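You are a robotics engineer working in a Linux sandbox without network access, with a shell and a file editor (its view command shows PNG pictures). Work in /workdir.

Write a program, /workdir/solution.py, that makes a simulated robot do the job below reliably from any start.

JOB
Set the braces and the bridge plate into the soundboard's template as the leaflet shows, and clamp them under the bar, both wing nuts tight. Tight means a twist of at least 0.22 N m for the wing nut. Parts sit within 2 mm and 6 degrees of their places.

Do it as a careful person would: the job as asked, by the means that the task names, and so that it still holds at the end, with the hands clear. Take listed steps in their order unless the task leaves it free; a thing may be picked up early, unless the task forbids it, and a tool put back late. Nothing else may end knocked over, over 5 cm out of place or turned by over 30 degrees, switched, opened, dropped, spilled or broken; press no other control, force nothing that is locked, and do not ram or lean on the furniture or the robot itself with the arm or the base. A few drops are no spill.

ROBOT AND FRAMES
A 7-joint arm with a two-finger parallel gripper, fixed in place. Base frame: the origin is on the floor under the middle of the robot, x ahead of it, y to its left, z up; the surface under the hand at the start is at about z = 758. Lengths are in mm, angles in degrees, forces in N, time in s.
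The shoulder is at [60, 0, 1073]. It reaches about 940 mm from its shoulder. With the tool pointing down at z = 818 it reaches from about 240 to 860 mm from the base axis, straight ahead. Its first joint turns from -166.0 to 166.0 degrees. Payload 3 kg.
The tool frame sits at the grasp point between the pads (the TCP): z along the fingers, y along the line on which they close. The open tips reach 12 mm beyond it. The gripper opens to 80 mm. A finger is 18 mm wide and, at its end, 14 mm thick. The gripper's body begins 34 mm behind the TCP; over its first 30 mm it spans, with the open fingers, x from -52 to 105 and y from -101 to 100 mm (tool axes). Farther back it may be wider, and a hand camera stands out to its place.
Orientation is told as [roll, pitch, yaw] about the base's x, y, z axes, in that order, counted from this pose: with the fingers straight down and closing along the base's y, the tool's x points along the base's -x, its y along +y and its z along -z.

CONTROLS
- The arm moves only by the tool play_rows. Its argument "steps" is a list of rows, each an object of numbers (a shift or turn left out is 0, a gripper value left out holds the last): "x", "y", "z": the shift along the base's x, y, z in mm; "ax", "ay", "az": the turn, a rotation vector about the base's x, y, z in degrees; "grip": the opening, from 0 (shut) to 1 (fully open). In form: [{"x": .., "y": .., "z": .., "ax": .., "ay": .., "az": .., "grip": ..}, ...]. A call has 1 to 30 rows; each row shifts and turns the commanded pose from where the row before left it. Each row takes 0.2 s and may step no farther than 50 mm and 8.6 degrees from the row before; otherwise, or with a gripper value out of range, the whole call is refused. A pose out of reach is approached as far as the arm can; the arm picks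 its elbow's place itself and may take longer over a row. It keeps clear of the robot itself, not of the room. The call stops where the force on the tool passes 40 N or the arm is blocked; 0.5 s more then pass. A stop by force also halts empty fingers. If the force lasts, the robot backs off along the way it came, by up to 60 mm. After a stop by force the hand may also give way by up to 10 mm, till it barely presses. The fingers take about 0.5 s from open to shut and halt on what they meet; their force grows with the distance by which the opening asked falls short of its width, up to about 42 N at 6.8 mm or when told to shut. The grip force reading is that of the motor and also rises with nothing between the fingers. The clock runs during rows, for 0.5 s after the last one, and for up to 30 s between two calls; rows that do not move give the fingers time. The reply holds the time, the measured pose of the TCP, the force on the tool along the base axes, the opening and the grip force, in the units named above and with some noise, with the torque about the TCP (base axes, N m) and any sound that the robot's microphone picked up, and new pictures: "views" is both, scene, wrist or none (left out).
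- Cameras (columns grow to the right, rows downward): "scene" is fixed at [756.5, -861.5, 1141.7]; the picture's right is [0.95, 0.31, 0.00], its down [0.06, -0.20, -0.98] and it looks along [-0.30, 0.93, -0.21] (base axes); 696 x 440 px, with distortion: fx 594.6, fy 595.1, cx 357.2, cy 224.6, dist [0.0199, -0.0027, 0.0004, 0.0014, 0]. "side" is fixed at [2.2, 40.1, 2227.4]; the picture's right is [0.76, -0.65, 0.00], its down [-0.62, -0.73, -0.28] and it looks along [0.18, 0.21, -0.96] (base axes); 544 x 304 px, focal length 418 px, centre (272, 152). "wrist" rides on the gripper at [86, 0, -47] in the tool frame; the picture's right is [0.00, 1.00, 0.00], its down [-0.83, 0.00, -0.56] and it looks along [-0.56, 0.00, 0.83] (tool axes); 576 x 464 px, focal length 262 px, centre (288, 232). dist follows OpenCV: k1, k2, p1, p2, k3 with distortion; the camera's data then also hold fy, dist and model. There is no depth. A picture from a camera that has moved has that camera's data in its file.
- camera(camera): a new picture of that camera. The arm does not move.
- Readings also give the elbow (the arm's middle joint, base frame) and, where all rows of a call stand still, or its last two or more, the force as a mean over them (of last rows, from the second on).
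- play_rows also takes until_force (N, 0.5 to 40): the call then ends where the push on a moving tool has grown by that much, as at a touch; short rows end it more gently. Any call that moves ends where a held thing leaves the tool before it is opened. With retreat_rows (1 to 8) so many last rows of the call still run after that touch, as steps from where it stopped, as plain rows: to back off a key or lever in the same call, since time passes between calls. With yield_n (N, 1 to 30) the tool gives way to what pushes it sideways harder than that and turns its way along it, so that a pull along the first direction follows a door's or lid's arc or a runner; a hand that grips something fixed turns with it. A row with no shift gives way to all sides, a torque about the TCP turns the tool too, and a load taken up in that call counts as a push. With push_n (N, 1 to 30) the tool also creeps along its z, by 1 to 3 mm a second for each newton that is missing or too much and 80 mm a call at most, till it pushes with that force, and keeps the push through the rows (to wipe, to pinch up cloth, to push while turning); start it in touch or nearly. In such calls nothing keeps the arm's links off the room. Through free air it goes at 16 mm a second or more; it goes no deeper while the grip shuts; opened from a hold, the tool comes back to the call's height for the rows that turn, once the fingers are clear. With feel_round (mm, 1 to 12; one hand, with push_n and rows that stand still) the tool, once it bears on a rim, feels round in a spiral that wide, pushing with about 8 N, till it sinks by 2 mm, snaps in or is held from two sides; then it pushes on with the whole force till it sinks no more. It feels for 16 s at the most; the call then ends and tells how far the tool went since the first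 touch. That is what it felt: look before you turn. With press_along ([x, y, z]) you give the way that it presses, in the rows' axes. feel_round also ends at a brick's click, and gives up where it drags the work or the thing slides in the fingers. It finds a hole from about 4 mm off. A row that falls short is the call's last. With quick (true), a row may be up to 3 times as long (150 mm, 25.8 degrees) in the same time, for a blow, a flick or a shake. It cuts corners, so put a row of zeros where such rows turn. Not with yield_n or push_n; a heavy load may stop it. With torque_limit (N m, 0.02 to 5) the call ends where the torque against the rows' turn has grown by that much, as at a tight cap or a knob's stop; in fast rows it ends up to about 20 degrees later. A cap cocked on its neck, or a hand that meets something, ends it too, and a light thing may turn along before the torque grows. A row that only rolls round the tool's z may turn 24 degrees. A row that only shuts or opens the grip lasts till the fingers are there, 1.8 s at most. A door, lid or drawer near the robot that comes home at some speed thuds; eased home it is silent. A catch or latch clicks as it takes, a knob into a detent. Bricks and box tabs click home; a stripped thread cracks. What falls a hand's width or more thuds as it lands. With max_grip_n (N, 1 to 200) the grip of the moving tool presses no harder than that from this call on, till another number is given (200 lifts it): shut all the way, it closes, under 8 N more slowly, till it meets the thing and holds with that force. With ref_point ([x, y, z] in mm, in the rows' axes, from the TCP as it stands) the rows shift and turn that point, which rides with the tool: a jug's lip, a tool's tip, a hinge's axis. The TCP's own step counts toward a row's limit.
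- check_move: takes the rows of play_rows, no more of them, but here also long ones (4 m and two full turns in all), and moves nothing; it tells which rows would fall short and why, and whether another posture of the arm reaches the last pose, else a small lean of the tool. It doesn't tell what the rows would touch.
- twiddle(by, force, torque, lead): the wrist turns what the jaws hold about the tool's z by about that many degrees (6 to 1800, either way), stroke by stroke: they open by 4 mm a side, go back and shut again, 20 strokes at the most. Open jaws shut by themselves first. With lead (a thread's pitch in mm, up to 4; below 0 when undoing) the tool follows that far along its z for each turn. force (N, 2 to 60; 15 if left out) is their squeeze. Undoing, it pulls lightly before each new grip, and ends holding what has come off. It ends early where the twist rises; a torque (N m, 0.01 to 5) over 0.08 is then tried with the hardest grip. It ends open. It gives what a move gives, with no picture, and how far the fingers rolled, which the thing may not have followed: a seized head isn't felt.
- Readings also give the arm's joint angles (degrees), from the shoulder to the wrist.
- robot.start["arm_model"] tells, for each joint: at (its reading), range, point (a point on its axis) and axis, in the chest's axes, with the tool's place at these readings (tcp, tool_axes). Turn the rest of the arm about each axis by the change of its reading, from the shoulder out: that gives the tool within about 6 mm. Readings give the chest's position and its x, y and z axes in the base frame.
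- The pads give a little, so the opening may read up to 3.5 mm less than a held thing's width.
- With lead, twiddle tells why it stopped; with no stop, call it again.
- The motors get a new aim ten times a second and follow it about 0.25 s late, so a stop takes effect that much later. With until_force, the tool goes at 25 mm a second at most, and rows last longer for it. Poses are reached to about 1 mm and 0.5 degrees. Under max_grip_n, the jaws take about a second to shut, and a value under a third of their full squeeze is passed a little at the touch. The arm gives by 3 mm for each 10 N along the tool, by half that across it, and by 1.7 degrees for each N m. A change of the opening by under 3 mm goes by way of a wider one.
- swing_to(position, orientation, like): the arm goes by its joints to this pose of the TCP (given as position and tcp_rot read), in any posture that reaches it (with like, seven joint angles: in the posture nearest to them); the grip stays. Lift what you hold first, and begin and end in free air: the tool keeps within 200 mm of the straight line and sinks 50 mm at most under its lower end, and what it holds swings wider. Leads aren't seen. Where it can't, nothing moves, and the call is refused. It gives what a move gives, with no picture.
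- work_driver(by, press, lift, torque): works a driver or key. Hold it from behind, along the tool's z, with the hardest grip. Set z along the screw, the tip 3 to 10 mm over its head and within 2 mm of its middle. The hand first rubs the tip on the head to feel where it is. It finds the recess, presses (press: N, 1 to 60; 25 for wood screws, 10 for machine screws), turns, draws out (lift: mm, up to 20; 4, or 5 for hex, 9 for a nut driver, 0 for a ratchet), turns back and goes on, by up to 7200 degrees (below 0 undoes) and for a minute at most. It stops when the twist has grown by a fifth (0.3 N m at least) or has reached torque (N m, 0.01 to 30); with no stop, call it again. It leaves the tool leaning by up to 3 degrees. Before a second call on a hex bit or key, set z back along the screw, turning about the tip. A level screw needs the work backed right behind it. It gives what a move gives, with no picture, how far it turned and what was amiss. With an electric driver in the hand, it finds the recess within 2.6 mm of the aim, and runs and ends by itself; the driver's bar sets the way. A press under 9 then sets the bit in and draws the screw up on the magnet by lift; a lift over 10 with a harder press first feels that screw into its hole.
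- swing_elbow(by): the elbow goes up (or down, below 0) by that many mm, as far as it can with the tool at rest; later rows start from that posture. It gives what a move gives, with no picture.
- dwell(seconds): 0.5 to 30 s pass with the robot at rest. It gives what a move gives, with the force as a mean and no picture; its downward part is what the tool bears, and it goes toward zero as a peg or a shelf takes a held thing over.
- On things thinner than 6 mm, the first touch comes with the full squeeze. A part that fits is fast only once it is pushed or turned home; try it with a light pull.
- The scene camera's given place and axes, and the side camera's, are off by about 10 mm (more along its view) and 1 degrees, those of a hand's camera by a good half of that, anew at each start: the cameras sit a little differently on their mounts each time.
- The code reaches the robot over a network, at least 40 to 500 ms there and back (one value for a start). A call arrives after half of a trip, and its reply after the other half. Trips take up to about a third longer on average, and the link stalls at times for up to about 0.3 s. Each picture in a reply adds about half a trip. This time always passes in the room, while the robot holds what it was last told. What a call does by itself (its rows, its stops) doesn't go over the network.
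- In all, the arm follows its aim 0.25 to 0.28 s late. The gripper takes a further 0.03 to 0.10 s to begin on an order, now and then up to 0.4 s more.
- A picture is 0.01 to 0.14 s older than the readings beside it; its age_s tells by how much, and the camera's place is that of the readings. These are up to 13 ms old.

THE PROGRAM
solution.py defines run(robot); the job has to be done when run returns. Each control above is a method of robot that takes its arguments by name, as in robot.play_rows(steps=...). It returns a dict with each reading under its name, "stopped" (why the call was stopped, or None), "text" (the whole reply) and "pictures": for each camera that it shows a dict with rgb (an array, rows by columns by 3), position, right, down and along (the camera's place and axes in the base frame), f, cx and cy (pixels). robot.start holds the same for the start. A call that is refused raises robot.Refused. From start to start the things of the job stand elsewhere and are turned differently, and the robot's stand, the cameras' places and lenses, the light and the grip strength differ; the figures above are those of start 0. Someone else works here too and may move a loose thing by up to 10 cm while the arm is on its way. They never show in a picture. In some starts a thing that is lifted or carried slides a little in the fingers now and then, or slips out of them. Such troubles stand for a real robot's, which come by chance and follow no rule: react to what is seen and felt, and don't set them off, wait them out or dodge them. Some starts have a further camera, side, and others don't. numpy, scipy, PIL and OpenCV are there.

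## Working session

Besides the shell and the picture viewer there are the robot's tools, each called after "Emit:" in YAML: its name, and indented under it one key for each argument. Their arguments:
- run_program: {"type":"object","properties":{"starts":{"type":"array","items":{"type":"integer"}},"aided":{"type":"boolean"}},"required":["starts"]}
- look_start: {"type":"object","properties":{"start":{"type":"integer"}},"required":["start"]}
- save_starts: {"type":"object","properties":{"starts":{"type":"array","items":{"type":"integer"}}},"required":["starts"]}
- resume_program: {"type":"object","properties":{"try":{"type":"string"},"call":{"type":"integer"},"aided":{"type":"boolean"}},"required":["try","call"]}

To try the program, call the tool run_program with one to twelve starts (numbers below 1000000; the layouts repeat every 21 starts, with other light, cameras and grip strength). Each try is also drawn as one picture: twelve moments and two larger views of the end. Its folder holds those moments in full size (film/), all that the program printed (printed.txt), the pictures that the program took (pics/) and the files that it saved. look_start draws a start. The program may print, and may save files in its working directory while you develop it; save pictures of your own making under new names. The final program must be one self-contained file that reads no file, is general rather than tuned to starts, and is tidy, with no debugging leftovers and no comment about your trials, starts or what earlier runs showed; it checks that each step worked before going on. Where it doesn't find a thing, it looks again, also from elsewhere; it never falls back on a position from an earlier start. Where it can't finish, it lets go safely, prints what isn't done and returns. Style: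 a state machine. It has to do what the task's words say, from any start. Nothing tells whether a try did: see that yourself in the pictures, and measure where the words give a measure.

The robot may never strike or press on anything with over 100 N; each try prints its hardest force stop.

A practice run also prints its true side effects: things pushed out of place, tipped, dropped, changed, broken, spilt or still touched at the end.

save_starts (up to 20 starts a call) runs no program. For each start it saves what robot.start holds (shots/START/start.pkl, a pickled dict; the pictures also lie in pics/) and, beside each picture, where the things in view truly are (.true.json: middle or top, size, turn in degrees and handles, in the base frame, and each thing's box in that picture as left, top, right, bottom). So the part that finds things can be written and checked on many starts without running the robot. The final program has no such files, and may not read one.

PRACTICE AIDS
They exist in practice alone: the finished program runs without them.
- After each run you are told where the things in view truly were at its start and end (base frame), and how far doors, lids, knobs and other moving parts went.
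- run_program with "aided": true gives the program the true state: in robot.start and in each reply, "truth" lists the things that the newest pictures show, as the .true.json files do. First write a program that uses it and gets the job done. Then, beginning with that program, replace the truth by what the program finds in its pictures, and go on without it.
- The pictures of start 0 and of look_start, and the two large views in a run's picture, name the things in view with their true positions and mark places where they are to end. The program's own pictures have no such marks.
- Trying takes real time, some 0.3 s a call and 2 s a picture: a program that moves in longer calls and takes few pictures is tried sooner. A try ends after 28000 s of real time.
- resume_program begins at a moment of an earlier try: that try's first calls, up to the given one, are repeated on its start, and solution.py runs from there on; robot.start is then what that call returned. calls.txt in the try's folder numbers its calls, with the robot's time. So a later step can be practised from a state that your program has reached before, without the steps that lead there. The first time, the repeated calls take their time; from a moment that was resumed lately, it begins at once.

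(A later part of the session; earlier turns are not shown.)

View /workdir/dev/t.png

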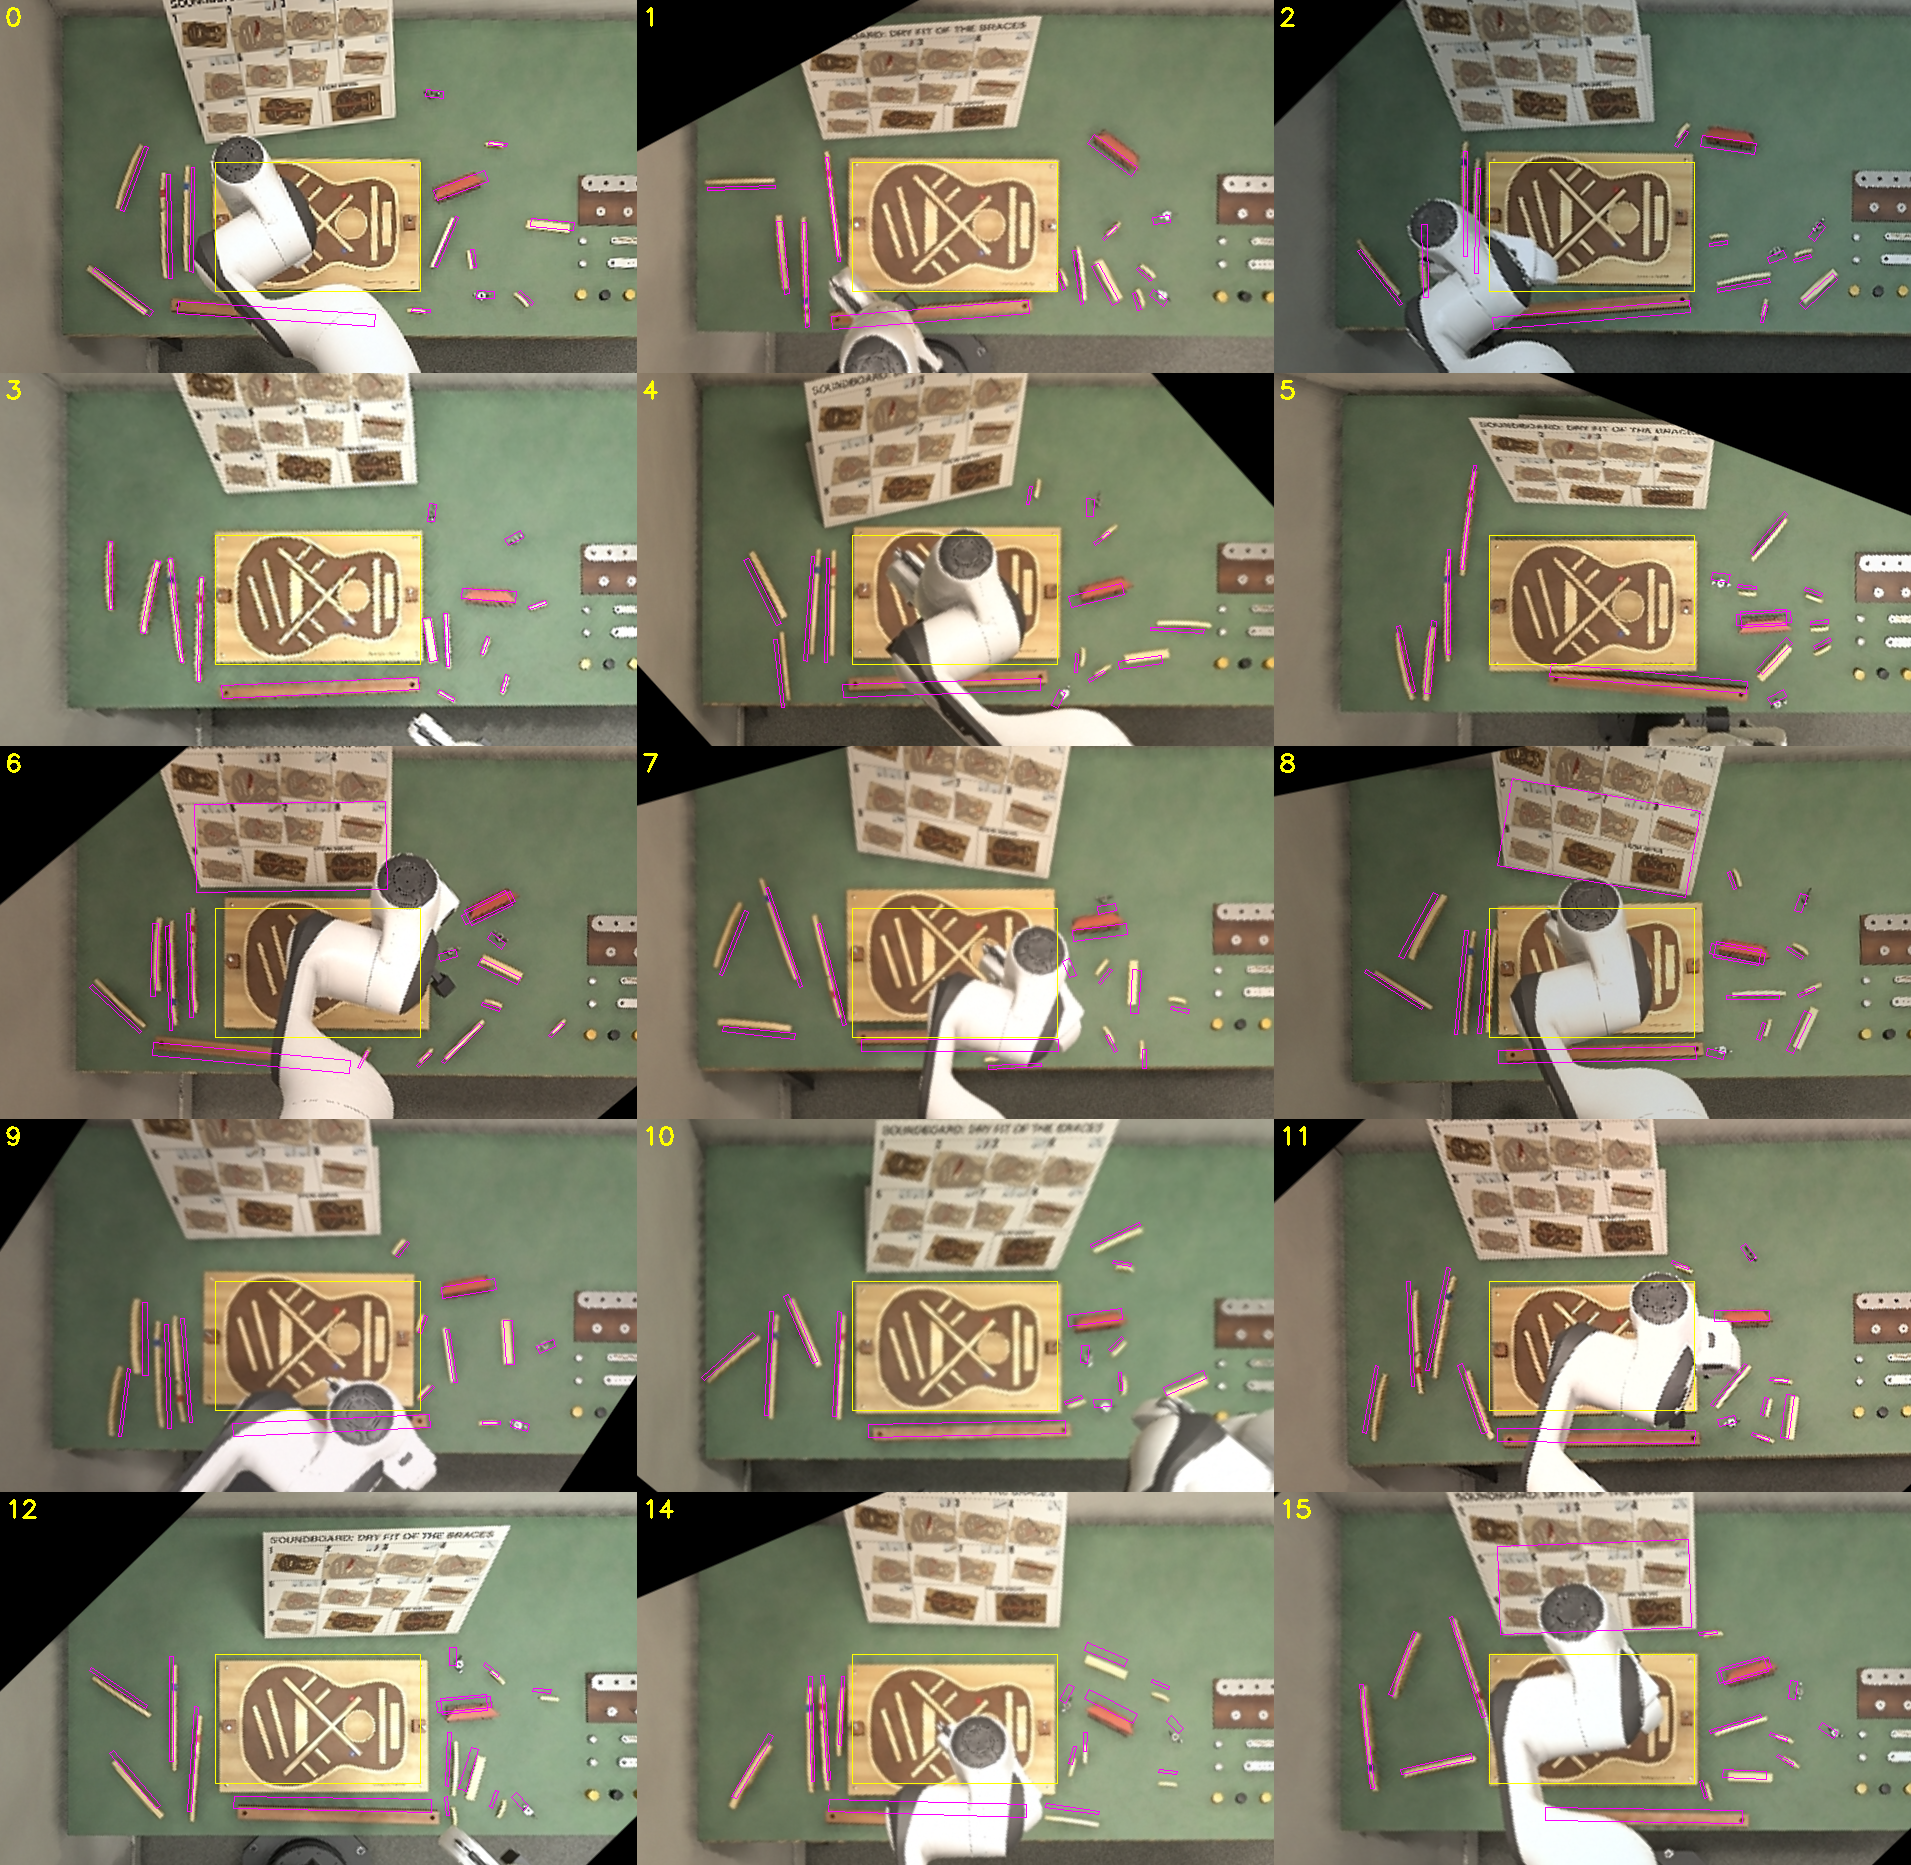

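View /workdir/dev/t2.png

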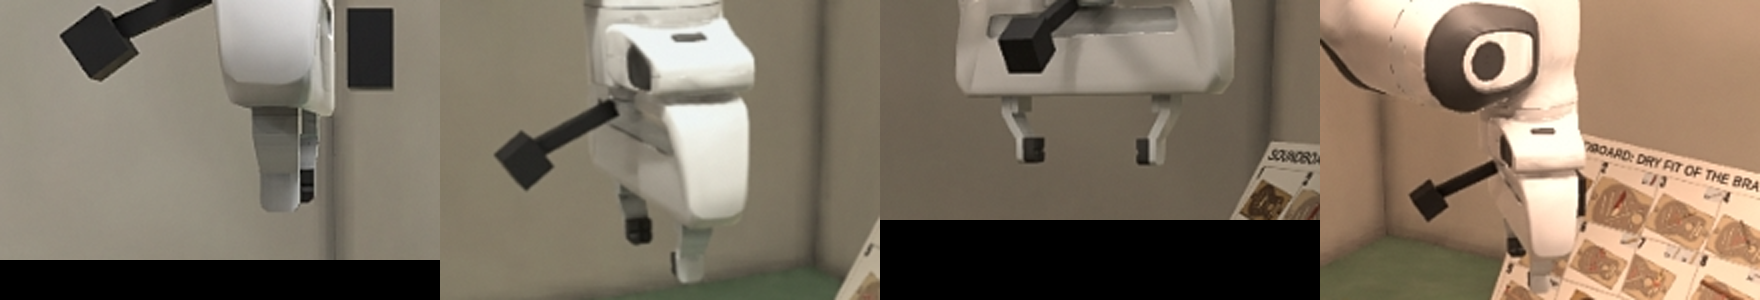

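```bash
cd /workdir
mkdir -p dev/src; cat > dev/src/10_model.py <<'E'
"""Dry fit of a soundboard: set the bridge plate and the braces, then clamp them under the bar.

Lengths are in mm and angles in degrees. Poses are 4 x 4 matrices. Once the hand camera is
calibrated they are given in the board frame: its origin lies on the bench under the middle of
the work board, x points to the neck end, y to the side of the red dot, and z up.
"""
from dataclasses import dataclass
from functools import cached_property
from itertools import product

import cv2
import numpy as np
from numpy.linalg import inv, norm
from scipy.ndimage import gaussian_filter1d, map_coordinates
from scipy.optimize import least_squares
from scipy.spatial.transform import Rotation


class Trouble(Exception):
    """A step did not work."""


# ---------------------------------------------------------------------------- geometry

def pose(x=0.0, y=0.0, z=0.0, yaw=0.0, pitch=0.0, roll=0.0):
    matrix = np.eye(4)
    matrix[:3, :3] = Rotation.from_euler('xyz', [roll, pitch, yaw], degrees=True).as_matrix()
    matrix[:3, 3] = x, y, z
    return matrix


def motion(step):
    """The pose of a shift and a rotation vector, given as six numbers."""
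    matrix = np.eye(4)
    matrix[:3, :3] = Rotation.from_rotvec(step[3:], degrees=True).as_matrix()
    matrix[:3, 3] = step[:3]
    return matrix


def step_between(start, end):
    """The shift and the rotation vector from one pose to another, in their common frame."""
    turn = Rotation.from_matrix(end[:3, :3] @ start[:3, :3].T).as_rotvec(degrees=True)
    return np.r_[end[:3, 3] - start[:3, 3], turn]


def stepped(start, step):
    """The inverse of step_between."""
    end = motion(step)
    end[:3, :3] = end[:3, :3] @ start[:3, :3]
    end[:3, 3] += start[:3, 3]
    return end


def raised(start, height):
    return pose(z=height) @ start


def apply(matrix, points):
    return np.asarray(points, float) @ matrix[:3, :3].T + matrix[:3, 3]


def bearing(vector):
    return float(np.degrees(np.arctan2(vector[1], vector[0])))


def wrap(angle):
    return (angle + 180) % 360 - 180


def rectangle(length, width):
    return np.array([[-1, -1], [1, -1], [1, 1], [-1, 1]]) * [length / 2, width / 2]


def circle(radius, corners):
    angles = np.arange(corners) * 2 * np.pi / corners
    return radius * np.c_[np.cos(angles), np.sin(angles)]


def at_height(points, z):
    return np.c_[points, np.broadcast_to(z, len(points))]


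def lattice(xs, ys, zs, spacing):
    """Points that fill a box."""
    axes = [np.linspace(low, high, int(np.ceil((high - low) / spacing)) + 1)
            for low, high in (xs, ys, zs)]
    return np.stack(np.meshgrid(*axes), -1).reshape(-1, 3)


class Prism:
    """A convex polygon drawn out along a vector."""

    def __init__(self, polygon, extent):
        polygon = np.asarray(polygon, float)
        n = len(polygon)
        self.corners = np.r_[polygon, polygon + extent]
        faces = [range(n), range(n, 2 * n)]
        faces += [(i, (i + 1) % n, n + (i + 1) % n, n + i) for i in range(n)]
        self.faces = [self.corners[list(face)] for face in faces]
        normals = []
        for face in self.faces:
            normal = np.cross(face[1] - face[0], face[2] - face[1])
            outward = np.sign(normal @ (face.mean(0) - self.corners.mean(0)))
            normals.append(normal * outward / norm(normal))
        self.normals = np.array(normals)
        # Each edge: its two corners and its two faces.
        self.edges = [edge for i in range(n) for edge in (
            (i, (i + 1) % n, 0, 2 + i), (n + i, n + (i + 1) % n, 1, 2 + i),
            (i, n + i, 2 + i, 2 + (i - 1) % n))]


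def slab(outline, bottom, top):
    return Prism(at_height(outline, bottom), (0, 0, top - bottom))


def upright(profile, width):
    """A prism whose profile stands in the x-z plane."""
    return Prism([(x, -width / 2, z) for x, z in profile], (0, width, 0))


# ---------------------------------------------------------------------------- the kit

@dataclass(frozen=True, eq=False)
class Kind:
    """A kind of part. Its frame: x along its length, the origin in the middle of its underside."""
    name: str
    length: float
    width: float
    height: float
    solids: tuple
    colour: str = 'spruce'
    mark: str = None

    def top(self, x):
        """Its height at x along its length."""
        if self.colour != 'spruce':
            return self.height
        half = self.length / 2
        return float(np.interp(abs(x), [half - taper(self.length), half], [self.height, BRACE_END]))


def taper(length):
    return min(38.0, 0.3 * length)


def brace(name, length, width, height, mark=None):
    end, flat = length / 2, length / 2 - taper(length)
    profile = [(-end, 0), (end, 0), (end, BRACE_END), (flat, height), (-flat, height),
               (-end, BRACE_END)]
    return Kind(name, length, width, height, (upright(profile, width),), mark=mark)


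def plate_outline(margin=0.0):
    long, short = 60 + margin * 2.41, 36 + margin * 0.41
    return np.array([(-long, -12 - margin), (long, -12 - margin),
                     (short, 12 + margin), (-short, 12 + margin)])


def wing(side):
    return upright([(side * x, z) for x, z in
                    [(7, 1), (11, 3), (19.5, 13), (19, 19.5), (14.5, 20), (7, 10)]], 3)


BRACE_END = 7.0
MARK_SPAN = (58.0, 74.0)
NOTCH_X = 30.0
RED = brace('red-marked cross brace', 230, 8, 16, 'red')
BLUE = brace('blue-marked cross brace', 230, 8, 16, 'blue')
SHOULDER = brace('wide shoulder brace', 160, 12, 16)
LONG_BAR = brace('long tone bar', 150, 8, 16)
SHORT_BAR = brace('short tone bar', 118, 8, 16)
GRAFT = brace('flat neck graft', 96, 18, 9)
FINGER = brace('finger brace', 40, 7, 13)
PLATE = Kind('bridge plate', 120, 24, 5, (slab(plate_outline(), 0, 5),), 'red')
CLAMP = Kind('clamp bar', 434, 28, 18, (slab(rectangle(434, 28), 0, 18),), 'brown')
NUT = Kind('wing nut', 39, 16, 20, (slab(circle(8, 12), 0, 10), wing(1), wing(-1)), 'steel')
REST = Kind('bridge plate rest', 100, 36, 14,
            (slab(rectangle(100, 36), 0, 4),
             *(slab(rectangle(5, 28) + (x, 0), 4, 14) for x in (-26, 26))), 'brown')

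BOARD = slab(rectangle(450, 284), 0, 18)
SLOT_FLOOR, TEMPLATE_TOP, BLOCK_TOP, STUD_TOP = 21.0, 24.4, 37.0, 68.0
SLOT_PLAY = 0.5
STUD_X = (-202.0, 202.0)
THREAD_PITCH = 1.25
DOTS = {'red': np.array([60, 59.5, TEMPLATE_TOP]), 'blue': np.array([60, -59.5, TEMPLATE_TOP])}
CROSSING = np.array([18.05, 0.0])

# The leaflet's order. Within its last step for braces the low graft goes first, since a finger
# does not fit between the two.
SLOTS = [
    (PLATE, pose(-48, 0, SLOT_FLOOR, -90)),
    (RED, pose(-3.16, -21.21, SLOT_FLOOR, 45)),
    (BLUE, pose(-3.16, 21.21, SLOT_FLOOR, -45)),
    (LONG_BAR, pose(-98, 6, SLOT_FLOOR, -75)),
    (SHORT_BAR, pose(-130, -14, SLOT_FLOOR, -72)),
    (FINGER, pose(-30.7, 92.7, SLOT_FLOOR, 45)),
    (FINGER, pose(-2.44, 64.43, SLOT_FLOOR, 45)),
    (FINGER, pose(-30.7, -92.7, SLOT_FLOOR, -45)),
    (FINGER, pose(-2.44, -64.43, SLOT_FLOOR, -45)),
    (GRAFT, pose(153.1, 0, SLOT_FLOOR, 90)),
    (SHOULDER, pose(126.1, 0, SLOT_FLOOR, 90)),
]
CLAMP_SEAT = pose(z=BLOCK_TOP)


@dataclass(eq=False)
class Thing:
    """A part as it was last seen."""
    kind: Kind
    pose: np.ndarray


# ---------------------------------------------------------------------------- the hand

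DOWN = np.diag([-1.0, 1.0, -1.0, 1.0])
NOMINAL_MOUNT = np.array([[0, -0.8267, -0.5626, 85.7], [1, 0, 0, 0],
                          [0, -0.5626, 0.8267, -47.3], [0, 0, 0, 1]])
FULL_GAP = 80.0
TIP = 12.2
PAD_HALF_WIDTH = 9.0
FINGER_THICKNESS = 14.0


def hand_pose(x, y, z, heading, pitch=0.0, roll=0.0):
    """The tool pointing down, its camera looking toward the heading."""
    return pose(x, y, z, heading, pitch, roll) @ DOWN


def heading_and_lean(tool):
    """Splits a tool pose into a turn about the vertical and a lean (a rotation vector)."""
    axis = np.cross([0, 0, -1.0], tool[:3, 2])
    lean = axis / max(norm(axis), 1e-9) * np.degrees(np.arccos(np.clip(-tool[2, 2], -1, 1)))
    level = Rotation.from_rotvec(-lean, degrees=True).apply(-tool[:3, 0])
    return bearing(level), lean


def finger_blocks(gap):
    """Convex pieces that enclose the two fingers, as corner points in the tool frame."""
    levels = [(TIP, 0, FINGER_THICKNESS, 9), (-7, 0, FINGER_THICKNESS + 1, 9),
              (-26, 4, 28, 11), (-45, 0, 28, 12)]
    return [np.array([(sx * half, side * (gap / 2 + y), z) for z, inner, outer, half in pair
                      for y in (inner, outer) for sx in (-1, 1)])
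            for side in (-1, 1) for pair in zip(levels, levels[1:])]


E
cat > dev/src/20_view.py <<'E'
# ---------------------------------------------------------------------------- pictures

class View:
    """A picture of the hand camera, with the camera's pose."""

    def __init__(self, shot, gap, board, mount):
        self.rgb = np.ascontiguousarray(shot['rgb'])
        self.focal = np.array([shot['f'], shot.get('fy', shot['f'])], float)
        self.centre = np.array([shot['cx'], shot['cy']], float) - 0.5
        if np.any(shot.get('dist', 0)):
            lens = np.c_[np.r_[np.diag(self.focal), [[0, 0]]], np.r_[self.centre, 1]]
            self.rgb = cv2.undistort(self.rgb, lens, np.array(shot['dist'], float))
        reported = np.eye(4)
        axes = np.c_[shot['right'], shot['down'], shot['along']]
        reported[:3, :3] = Rotation.from_matrix(axes).as_matrix()
        reported[:3, 3] = shot['position']
        self.tool_in_base = reported @ inv(NOMINAL_MOUNT)
        self.gap = gap
        self.locate(board, mount)

    def locate(self, board, mount):
        self.tool = inv(board) @ self.tool_in_base
        self.camera = self.tool @ mount
        self.eye = self.camera[:3, 3]
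        self.__dict__.pop('open_area', None)

    def project(self, points):
        local = (np.asarray(points, float) - self.eye) @ self.camera[:3, :3]
        return local[..., :2] / np.maximum(local[..., 2:], 1e-3) * self.focal + self.centre

    def ground(self, pixel, z):
        """The point at height z that a pixel shows."""
        ray = self.camera[:3, :3] @ np.r_[(pixel - self.centre) / self.focal, 1]
        return self.eye + ray * (z - self.eye[2]) / min(ray[2], -1e-3)

    def silhouette(self, point_sets, grow=0):
        """The mask of the convex hulls of some sets of points."""
        mask = np.zeros(self.rgb.shape[:2], np.uint8)
        for points in point_sets:
            depth = (points - self.eye) @ self.camera[:3, 2]
            if depth.max() < 10:
                continue
            near, far = points[depth < 10], points[depth >= 10]
            cuts = [a + (b - a) * (10 - da) / (db - da) for a, da in zip(near, depth[depth < 10])
                    for b, db in zip(far, depth[depth >= 10])]
            pixels = self.project(np.array([*far, *cuts]))
            hull = cv2.convexHull(np.round(pixels * 8).astype(np.int32))
            cv2.fillConvexPoly(mask, hull, 1, shift=3)
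        return grown(mask, grow)

    @cached_property
    def open_area(self):
        """The pixels that the hand itself does not cover."""
        blocks = finger_blocks(self.gap) + [lattice((-32, 32), (-100, 100), (-60, -34), 200)]
        area = ~self.silhouette([apply(self.tool, block) for block in blocks], 3)
        area[:3] = area[-3:] = area[:, :3] = area[:, -3:] = False
        return area

    @cached_property
    def lab(self):
        return cv2.cvtColor(self.rgb.astype(np.float32) / 255, cv2.COLOR_RGB2Lab)

    @cached_property
    def log_rgb(self):
        return np.log(cv2.GaussianBlur(self.rgb.astype(np.float32), (0, 0), 0.6) + 12)

    def shows(self, points, area=None):
        return sample(self.open_area if area is None else area, self.project(points))


def grown(mask, radius):
    """A mask dilated by a radius in pixels, or eroded if the radius is negative."""
    kernel = cv2.getStructuringElement(cv2.MORPH_ELLIPSE, (2 * abs(radius) + 1,) * 2)
    return (cv2.dilate if radius >= 0 else cv2.erode)(mask.astype(np.uint8), kernel).astype(bool)


def sample(image, pixels):
    """The image's values at the nearest pixels; zero outside of it."""
    columns, rows = np.moveaxis(np.round(np.clip(pixels, -1, 1e4)).astype(int), -1, 0)
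    inside = (columns >= 0) & (columns < image.shape[1]) & (rows >= 0) & (rows < image.shape[0])
    values = image[rows * inside, columns * inside]
    values[~inside] = 0
    return values


def find_edges(view, pixels, normals, reach, brighter=False):
    """Looks for an edge along each normal. Returns its pixel and its strength (0: none)."""
    offsets = np.arange(-reach - 2, reach + 2.01, 0.25)
    along = normals[:, ::-1] * [1, -1]
    line = pixels[:, None] + normals[:, None] * offsets[:, None]
    spots = np.stack([line + side * along[:, None] for side in (-0.7, 0.7)])
    spots = np.moveaxis(spots[..., ::-1], -1, 0)
    slopes = []
    for channel, weight in enumerate((1,) if brighter else (1, 2, 2)):
        profile = map_coordinates(view.lab[..., channel], spots, order=1, mode='nearest').mean(0)
        slopes.append(4 * weight * gaussian_filter1d(profile, 2.5, axis=1, order=1))
    slope = slopes[0] if brighter else norm(slopes, axis=0)
    middle = slope[:, 8:-8]
    peaks = (middle >= slope[:, 7:-9]) & (middle > slope[:, 9:-7]) & (middle > 0)
    merit = peaks * np.sqrt(np.abs(middle)) * np.exp(-0.5 * (offsets[8:-8] / reach) ** 2)
    best, rows = merit.argmax(1) + 8, np.arange(len(pixels))
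    before, at, after = (slope[rows, best + k] for k in (-1, 0, 1))
    fine = np.clip(0.5 * (before - after) / np.minimum(before - 2 * at + after, -1e-6), -1, 1)
    found = pixels + normals * (offsets[best] + 0.25 * fine)[:, None]
    return found, np.where(merit.max(1) > 0, at, 0)


def image_normals(view, points, tangents, inward):
    """Unit normals of projected edges, on the side where the inward vectors point."""
    pixels = view.project(points)
    along = view.project(points + 0.1 * tangents) - pixels
    normals = along[:, ::-1] * [-1, 1] / np.maximum(norm(along, axis=1, keepdims=True), 1e-9)
    side = np.sum(normals * (view.project(points + 0.1 * inward) - pixels), axis=1)
    return pixels, normals * np.where(side < 0, -1, 1)[:, None]


# ---------------------------------------------------------------------------- the template

def coloured_spots(view, colour):
    """Pixels of small spots that are redder or bluer than what lies round them."""
    red, green, blue = np.moveaxis(view.log_rgb, -1, 0)
    tint = red - green if colour == 'red' else blue - red
    kernel = cv2.getStructuringElement(cv2.MORPH_RECT, (31, 31))
    excess = cv2.morphologyEx(tint, cv2.MORPH_TOPHAT, kernel)
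    strong = (excess > 0.3) & (tint > (0.5 if colour == 'red' else 0.05)) & view.open_area
    strong &= view.lab[..., 0] > 18
    count, _, stats, centres = cv2.connectedComponentsWithStats(strong.astype(np.uint8))
    return [centres[i] for i in range(1, count)
            if 8 <= stats[i, 4] <= 700 and max(stats[i, 2:4]) <= 2.5 * min(stats[i, 2:4])]


def slot_rims():
    """Points along the slots' outlines, with tangents and normals that point into the slots."""
    points, tangents = [], []
    for kind, seat in SLOTS:
        outline = (plate_outline(SLOT_PLAY) if kind is PLATE else
                   rectangle(kind.length + 2 * SLOT_PLAY, kind.width + 2 * SLOT_PLAY))
        outline = apply(seat, at_height(outline, 0))
        for a, b in zip(outline, np.roll(outline, -1, 0)):
            length = norm(b - a)
            margin = 2.5 if length < 20 else 6
            for s in np.linspace(margin, length - margin, max(2, int(length / 6))):
                points.append(a + (b - a) * s / length)
                tangents.append((b - a) / length)
    points, tangents = np.array(points), np.array(tangents)
    keep = norm(points[:, :2] - CROSSING, axis=1) > 13
    return points[keep], tangents[keep], np.cross([0, 0, 1], tangents[keep])


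def match_template(view, reach):
    """Finds the borders of the slots' pale floors. Returns points, normals, pixels and a share."""
    points, tangents, inward = slot_rims()
    wall_seen = np.sum((view.eye - points) * inward, axis=1) > 0
    points[:, 2] = np.where(wall_seen, SLOT_FLOOR, TEMPLATE_TOP)
    seen = view.shows(points)
    pixels, normals = image_normals(view, points[seen], tangents[seen], inward[seen])
    found, strength = find_edges(view, pixels, normals, reach, brighter=True)
    good = strength > 4
    return points[seen][good], normals[good], found[good], good.sum() / max(seen.sum(), 100)


def spot_board(view):
    """The board's pose from a pair of dots whose surroundings match the template, or None."""
    best, best_share = None, 0.45
    for red, blue in product(coloured_spots(view, 'red'), coloured_spots(view, 'blue')):
        drop = 100 * norm(DOTS['red'] - DOTS['blue']) / max(
            norm(view.ground(red, view.eye[2] - 100) - view.ground(blue, view.eye[2] - 100)), 1e-3)
        if not 680 < view.eye[2] - drop < 850:
            continue
        a, b = (view.ground(pixel, view.eye[2] - drop) for pixel in (red, blue))
        board = pose(*a, bearing(a - b) - 90) @ pose(*-DOTS['red'])
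        view.locate(board, NOMINAL_MOUNT)
        share = match_template(view, 2.5)[3]
        view.locate(np.eye(4), NOMINAL_MOUNT)
        if share > best_share:
            best, best_share = board, share
    return best


def calibrate(views, board):
    """Finds the board's pose and the camera's true mount from several views of the template."""
    def unpack(x):
        return board @ pose(*x[:4]), NOMINAL_MOUNT @ motion(x[4:])

    def misfit(x, matches):
        new_board, mount = unpack(x)
        errors = [x[4:] / [300, 300, 300, 30, 30, 30]]
        for view, points, normals, pixels in matches:
            view.locate(new_board, mount)
            errors.append(np.sum((view.project(points) - pixels) * normals, axis=1))
        return np.concatenate(errors)

    matches = []
    for view, (colour, dot) in product(views, DOTS.items()):
        expected = view.project(dot)
        spot = min(coloured_spots(view, colour), key=lambda p: norm(p - expected), default=None)
        if spot is not None and norm(spot - expected) < 70:
            matches.append((view, np.array([dot, dot]), np.eye(2), np.array([spot, spot])))
    if len(matches) < 6:
        raise Trouble('the dots on the template are not seen')
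    x = least_squares(misfit, np.zeros(10), args=(matches,), loss='soft_l1').x
    for reach in (3, 2, 1.5):
        for view in views:
            view.locate(*unpack(x))
        matches = [(view, *match_template(view, reach)[:3]) for view in views]
        x = least_squares(misfit, x, args=(matches,), loss='cauchy', f_scale=0.3).x
    errors = np.abs(misfit(x, matches))
    if np.sum(errors < 0.6) < 100 * len(views):
        raise Trouble('the template does not match the pictures')
    return unpack(x)


E
cat > dev/src/50_arm.py <<'E'
# ---------------------------------------------------------------------------- the arm

class Arm:
    """Moves the tool to poses in the board frame and takes pictures."""

    def __init__(self, robot):
        self.robot = robot
        self.reading = robot.start
        self.board, self.mount = np.eye(4), NOMINAL_MOUNT
        self.bias = np.zeros(6)
        self.first_view = self.view_of(robot.start)
        self.aim = self.tool
        model = robot.start['arm_model']
        self.shoulder_in_base = np.add(robot.start['chest position'], model['point'][0])

    def read_pose(self):
        return hand_pose(*self.reading['position'], *self.reading['tcp_rot'][::-1])

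    @property
    def tool(self):
        """The measured pose of the tool, in agreement with the camera's poses."""
        return inv(self.board) @ stepped(self.read_pose(), self.bias)

    @property
    def shoulder(self):
        return apply(inv(self.board), self.shoulder_in_base)

    @property
    def gap(self):
        return self.reading['finger_gap']

    @property
    def force(self):
        """The force on the tool in the board's axes."""
        return self.board[:3, :3].T @ self.reading.get('mean force', self.reading['contact_force'])

    def adopt(self, board, mount):
        self.aim = inv(board) @ self.board @ self.aim
        self.board, self.mount = board, mount

    def view_of(self, reply):
        view = View(reply['pictures']['wrist'], self.gap, self.board, self.mount)
        self.bias = step_between(self.read_pose(), view.tool_in_base)
        return view

    def look(self):
        """Lets the arm come to rest and takes a picture."""
        self.play([self.aim], views='wrist')
        return self.view_of(self.reading)

    def rows(self, path, gaps=None):
        rows = []
        for i, (start, end) in enumerate(zip([self.aim, *path], path)):
            step = step_between(self.board @ start, self.board @ end)
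            rows.append(dict(zip(('x', 'y', 'z', 'ax', 'ay', 'az'), map(float, step))))
            if gaps is not None and i < len(gaps) and gaps[i] is not None:
                rows[-1]['grip'] = float(np.clip(gaps[i] / FULL_GAP, 0, 1))
        return rows

    def play(self, path, gaps=None, **options):
        """Goes through poses, one in each row. Returns why it stopped early, or None."""
        rows = self.rows(path, gaps)
        for first in range(0, len(rows), 30):
            self.reading = self.robot.play_rows(steps=rows[first:first + 30], **options)
            if self.reading['stopped']:
                self.aim = self.tool
                return self.reading['stopped']
        self.aim = self.tool if 'push_n' in options else path[-1]
        return None

    def line(self, goal, pace=45.0, start=None):
        """A straight path with at most that many mm in a row."""
        start = self.aim if start is None else start
        step = step_between(start, goal)
        count = int(max(norm(step[:3]) / pace, norm(step[3:]) / 8)) + 1
        return [stepped(start, step * k / count) for k in range(1, count + 1)]

    def follow(self, path, gaps=None, **options):
        stopped = self.play(path, gaps, **options)
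        if stopped:
            raise Trouble(f'the arm was stopped ({stopped})')


def wrist_turn(tool, shoulder):
    """How far the wrist is turned from the middle of its range."""
    return wrap(heading_and_lean(tool)[0] - bearing(tool[:3, 3] - shoulder) - 45)


def stretch(tool, shoulder):
    """The least distance from the shoulder to the wrist at which the arm holds this pose."""
    offset = tool[:3, 3] - 207 * tool[:3, 2] - shoulder
    along = offset @ tool[:3, 2]
    return float(np.hypot(along, np.sqrt(max(offset @ offset - along ** 2, 0)) - 88))


def arc(start, goal, shoulder, pace=45.0):
    """A path that swings round the shoulder and keeps the wrist within its range."""
    def polar(tool):
        offset = tool[:3, 3] - shoulder
        return np.r_[norm(offset[:2]), bearing(offset), offset[2], wrist_turn(tool, shoulder),
                     heading_and_lean(tool)[1]]

    def cartesian(values):
        radius, azimuth, z, turn = values[:4]
        place = shoulder + apply(pose(z=z, yaw=azimuth), (radius, 0, 0))
        return stepped(hand_pose(*place, azimuth + turn + 45), np.r_[0, 0, 0, values[4:]])

    first, change = polar(start), polar(goal) - polar(start)
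    change[1] = wrap(change[1])
    sweep = np.radians(change[1]) * max(first[0], first[0] + change[0])
    turn = np.hypot(change[1] + change[3], norm(change[4:]))
    count = int(max(norm([change[0], sweep, change[2]]) / pace, turn / 7.5)) + 1
    return [cartesian(first + change * k / count) for k in range(1, count + 1)]


E
cat > dev/tail_survey.py <<'E'
import pickle,time
REACH=705
def within_reach(tool, shoulder):
    while stretch(tool, shoulder) > REACH:
        back = (shoulder - tool[:3, 3]) * [1, 1, 0]
        tool = pose(*back / norm(back) * 10) @ tool
    return tool
def run(robot):
    arm=Arm(robot); shots=[]
    def look():
        v=arm.look(); shots.append((arm.reading['pictures']['wrist'],arm.gap,arm.reading['joint angles'])); return v
    board=spot_board(arm.first_view); print('first',board is not None)
    az0=bearing(arm.tool[:3,3]-arm.shoulder)
    for d in (0,35,-35,70,-70):
        if board is not None: break
        p=arm.shoulder+apply(pose(yaw=az0+d),(420,0,0)); arm.follow(arc(arm.aim,hand_pose(*p,az0+d,10),arm.shoulder))
        board=spot_board(arm.look()); print(d,board is not None)
    arm.adopt(board,NOMINAL_MOUNT); views=[]
    for p in [(0,-40,250,90,15),(-30,-20,170,170,10),(40,0,140,90,28),(40,-70,130,90,-10),(100,-20,170,10,10)]:
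        arm.follow(arc(arm.aim,within_reach(hand_pose(*p),arm.shoulder),arm.shoulder)); views.append(look())
    t=time.time(); arm.adopt(*calibrate(views,board)); print(time.time()-t,step_between(NOMINAL_MOUNT,arm.mount).round(2),arm.board[:3,3].round(2),round(bearing(arm.board[:3,0]),2))
    for p in [(250,-170,250,90,12),(460,-170,250,80,12),(450,60,250,70,12),(260,70,250,80,12),(-240,-150,250,90,12),(-400,-150,250,105,12),(-330,40,250,110,12)]:
        arm.follow(arc(arm.aim,within_reach(hand_pose(*p),arm.shoulder),arm.shoulder)); look()
    pickle.dump(dict(shots=shots,board=arm.board,mount=arm.mount,shoulder=arm.shoulder),open('survey.pkl','wb'))
    if 0: print(robot.check_move(steps=[{'x':0.,'z':-250.},{'y':400.}]))
E
cat > dev/build.py <<'E'
import glob,sys
src=''.join(open(f).read() for f in sorted(glob.glob('/workdir/dev/src/*.py')))
open('/workdir/dev/sol.py','w').write(src)
for t in sys.argv[1:]: src+='\n'+open(f'/workdir/dev/tail_{t}.py').read()
open('/workdir/solution.py','w').write(src)
E
python3 dev/build.py survey; cat > dev/a.py <<'E'
import pickle,time
from sol import *
for s in range(21):
    d=pickle.load(open(f'shots/{s}/start.pkl','rb')); v=View(d['pictures']['wrist'],80,np.eye(4),NOMINAL_MOUNT); t=time.time()
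    b=spot_board(v); print(s,len(coloured_spots(v,'red')),len(coloured_spots(v,'blue')),None if b is None else (b[:3,3].round(1),round(bearing(b[:3,0]),1)),round(time.time()-t,2))
E
python3 dev/a.py
```

```text
0 5 3 (array([282.8, 458.5, 735.1]), -45.1) 0.43
1 6 3 (array([425.3, 385.4, 752.7]), -44.9) 0.06
2 2 2 (array([622.6, 167.2, 745.1]), -89.8) 0.05
3 1 10 None 0.02
4 9 3 (array([400.5, 484.7, 742. ]), -45.0) 0.07
5 2 1 (array([514.7, 120. , 749.3]), -89.8) 0.05
6 6 2 (array([ 453.4, -342.6,  748.8]), -134.9) 0.05
7 3 4 (array([493.6, 453.1, 725.5]), -45.0) 0.05
8 9 7 (array([353.8, 456.8, 738.6]), -45.2) 0.06
9 2 3 (array([431.8, 311.2, 730.1]), -44.7) 0.04
10 2 12 (array([433.2, 388.2, 732.2]), -45.1) 0.06
11 1 4 (array([628.5,  66.9, 734.3]), -90.2) 0.05
12 3 4 (array([388.6, 417.5, 740.2]), -44.9) 0.04
13 2 4 None 0.03
14 2 9 (array([436.5, 526.7, 731.4]), -45.6) 0.05
15 3 7 (array([290.4, 452.4, 732.1]), -45.1) 0.07
16 2 9 None 0.03
17 4 3 (array([387.4, 487.2, 751.3]), -44.4) 0.04
18 2 1 (array([577.2, 118.7, 733.3]), -90.4) 0.05
19 3 10 (array([455.1, 424.4, 730.4]), -45.0) 0.03
20 1 4 None 0.03
```

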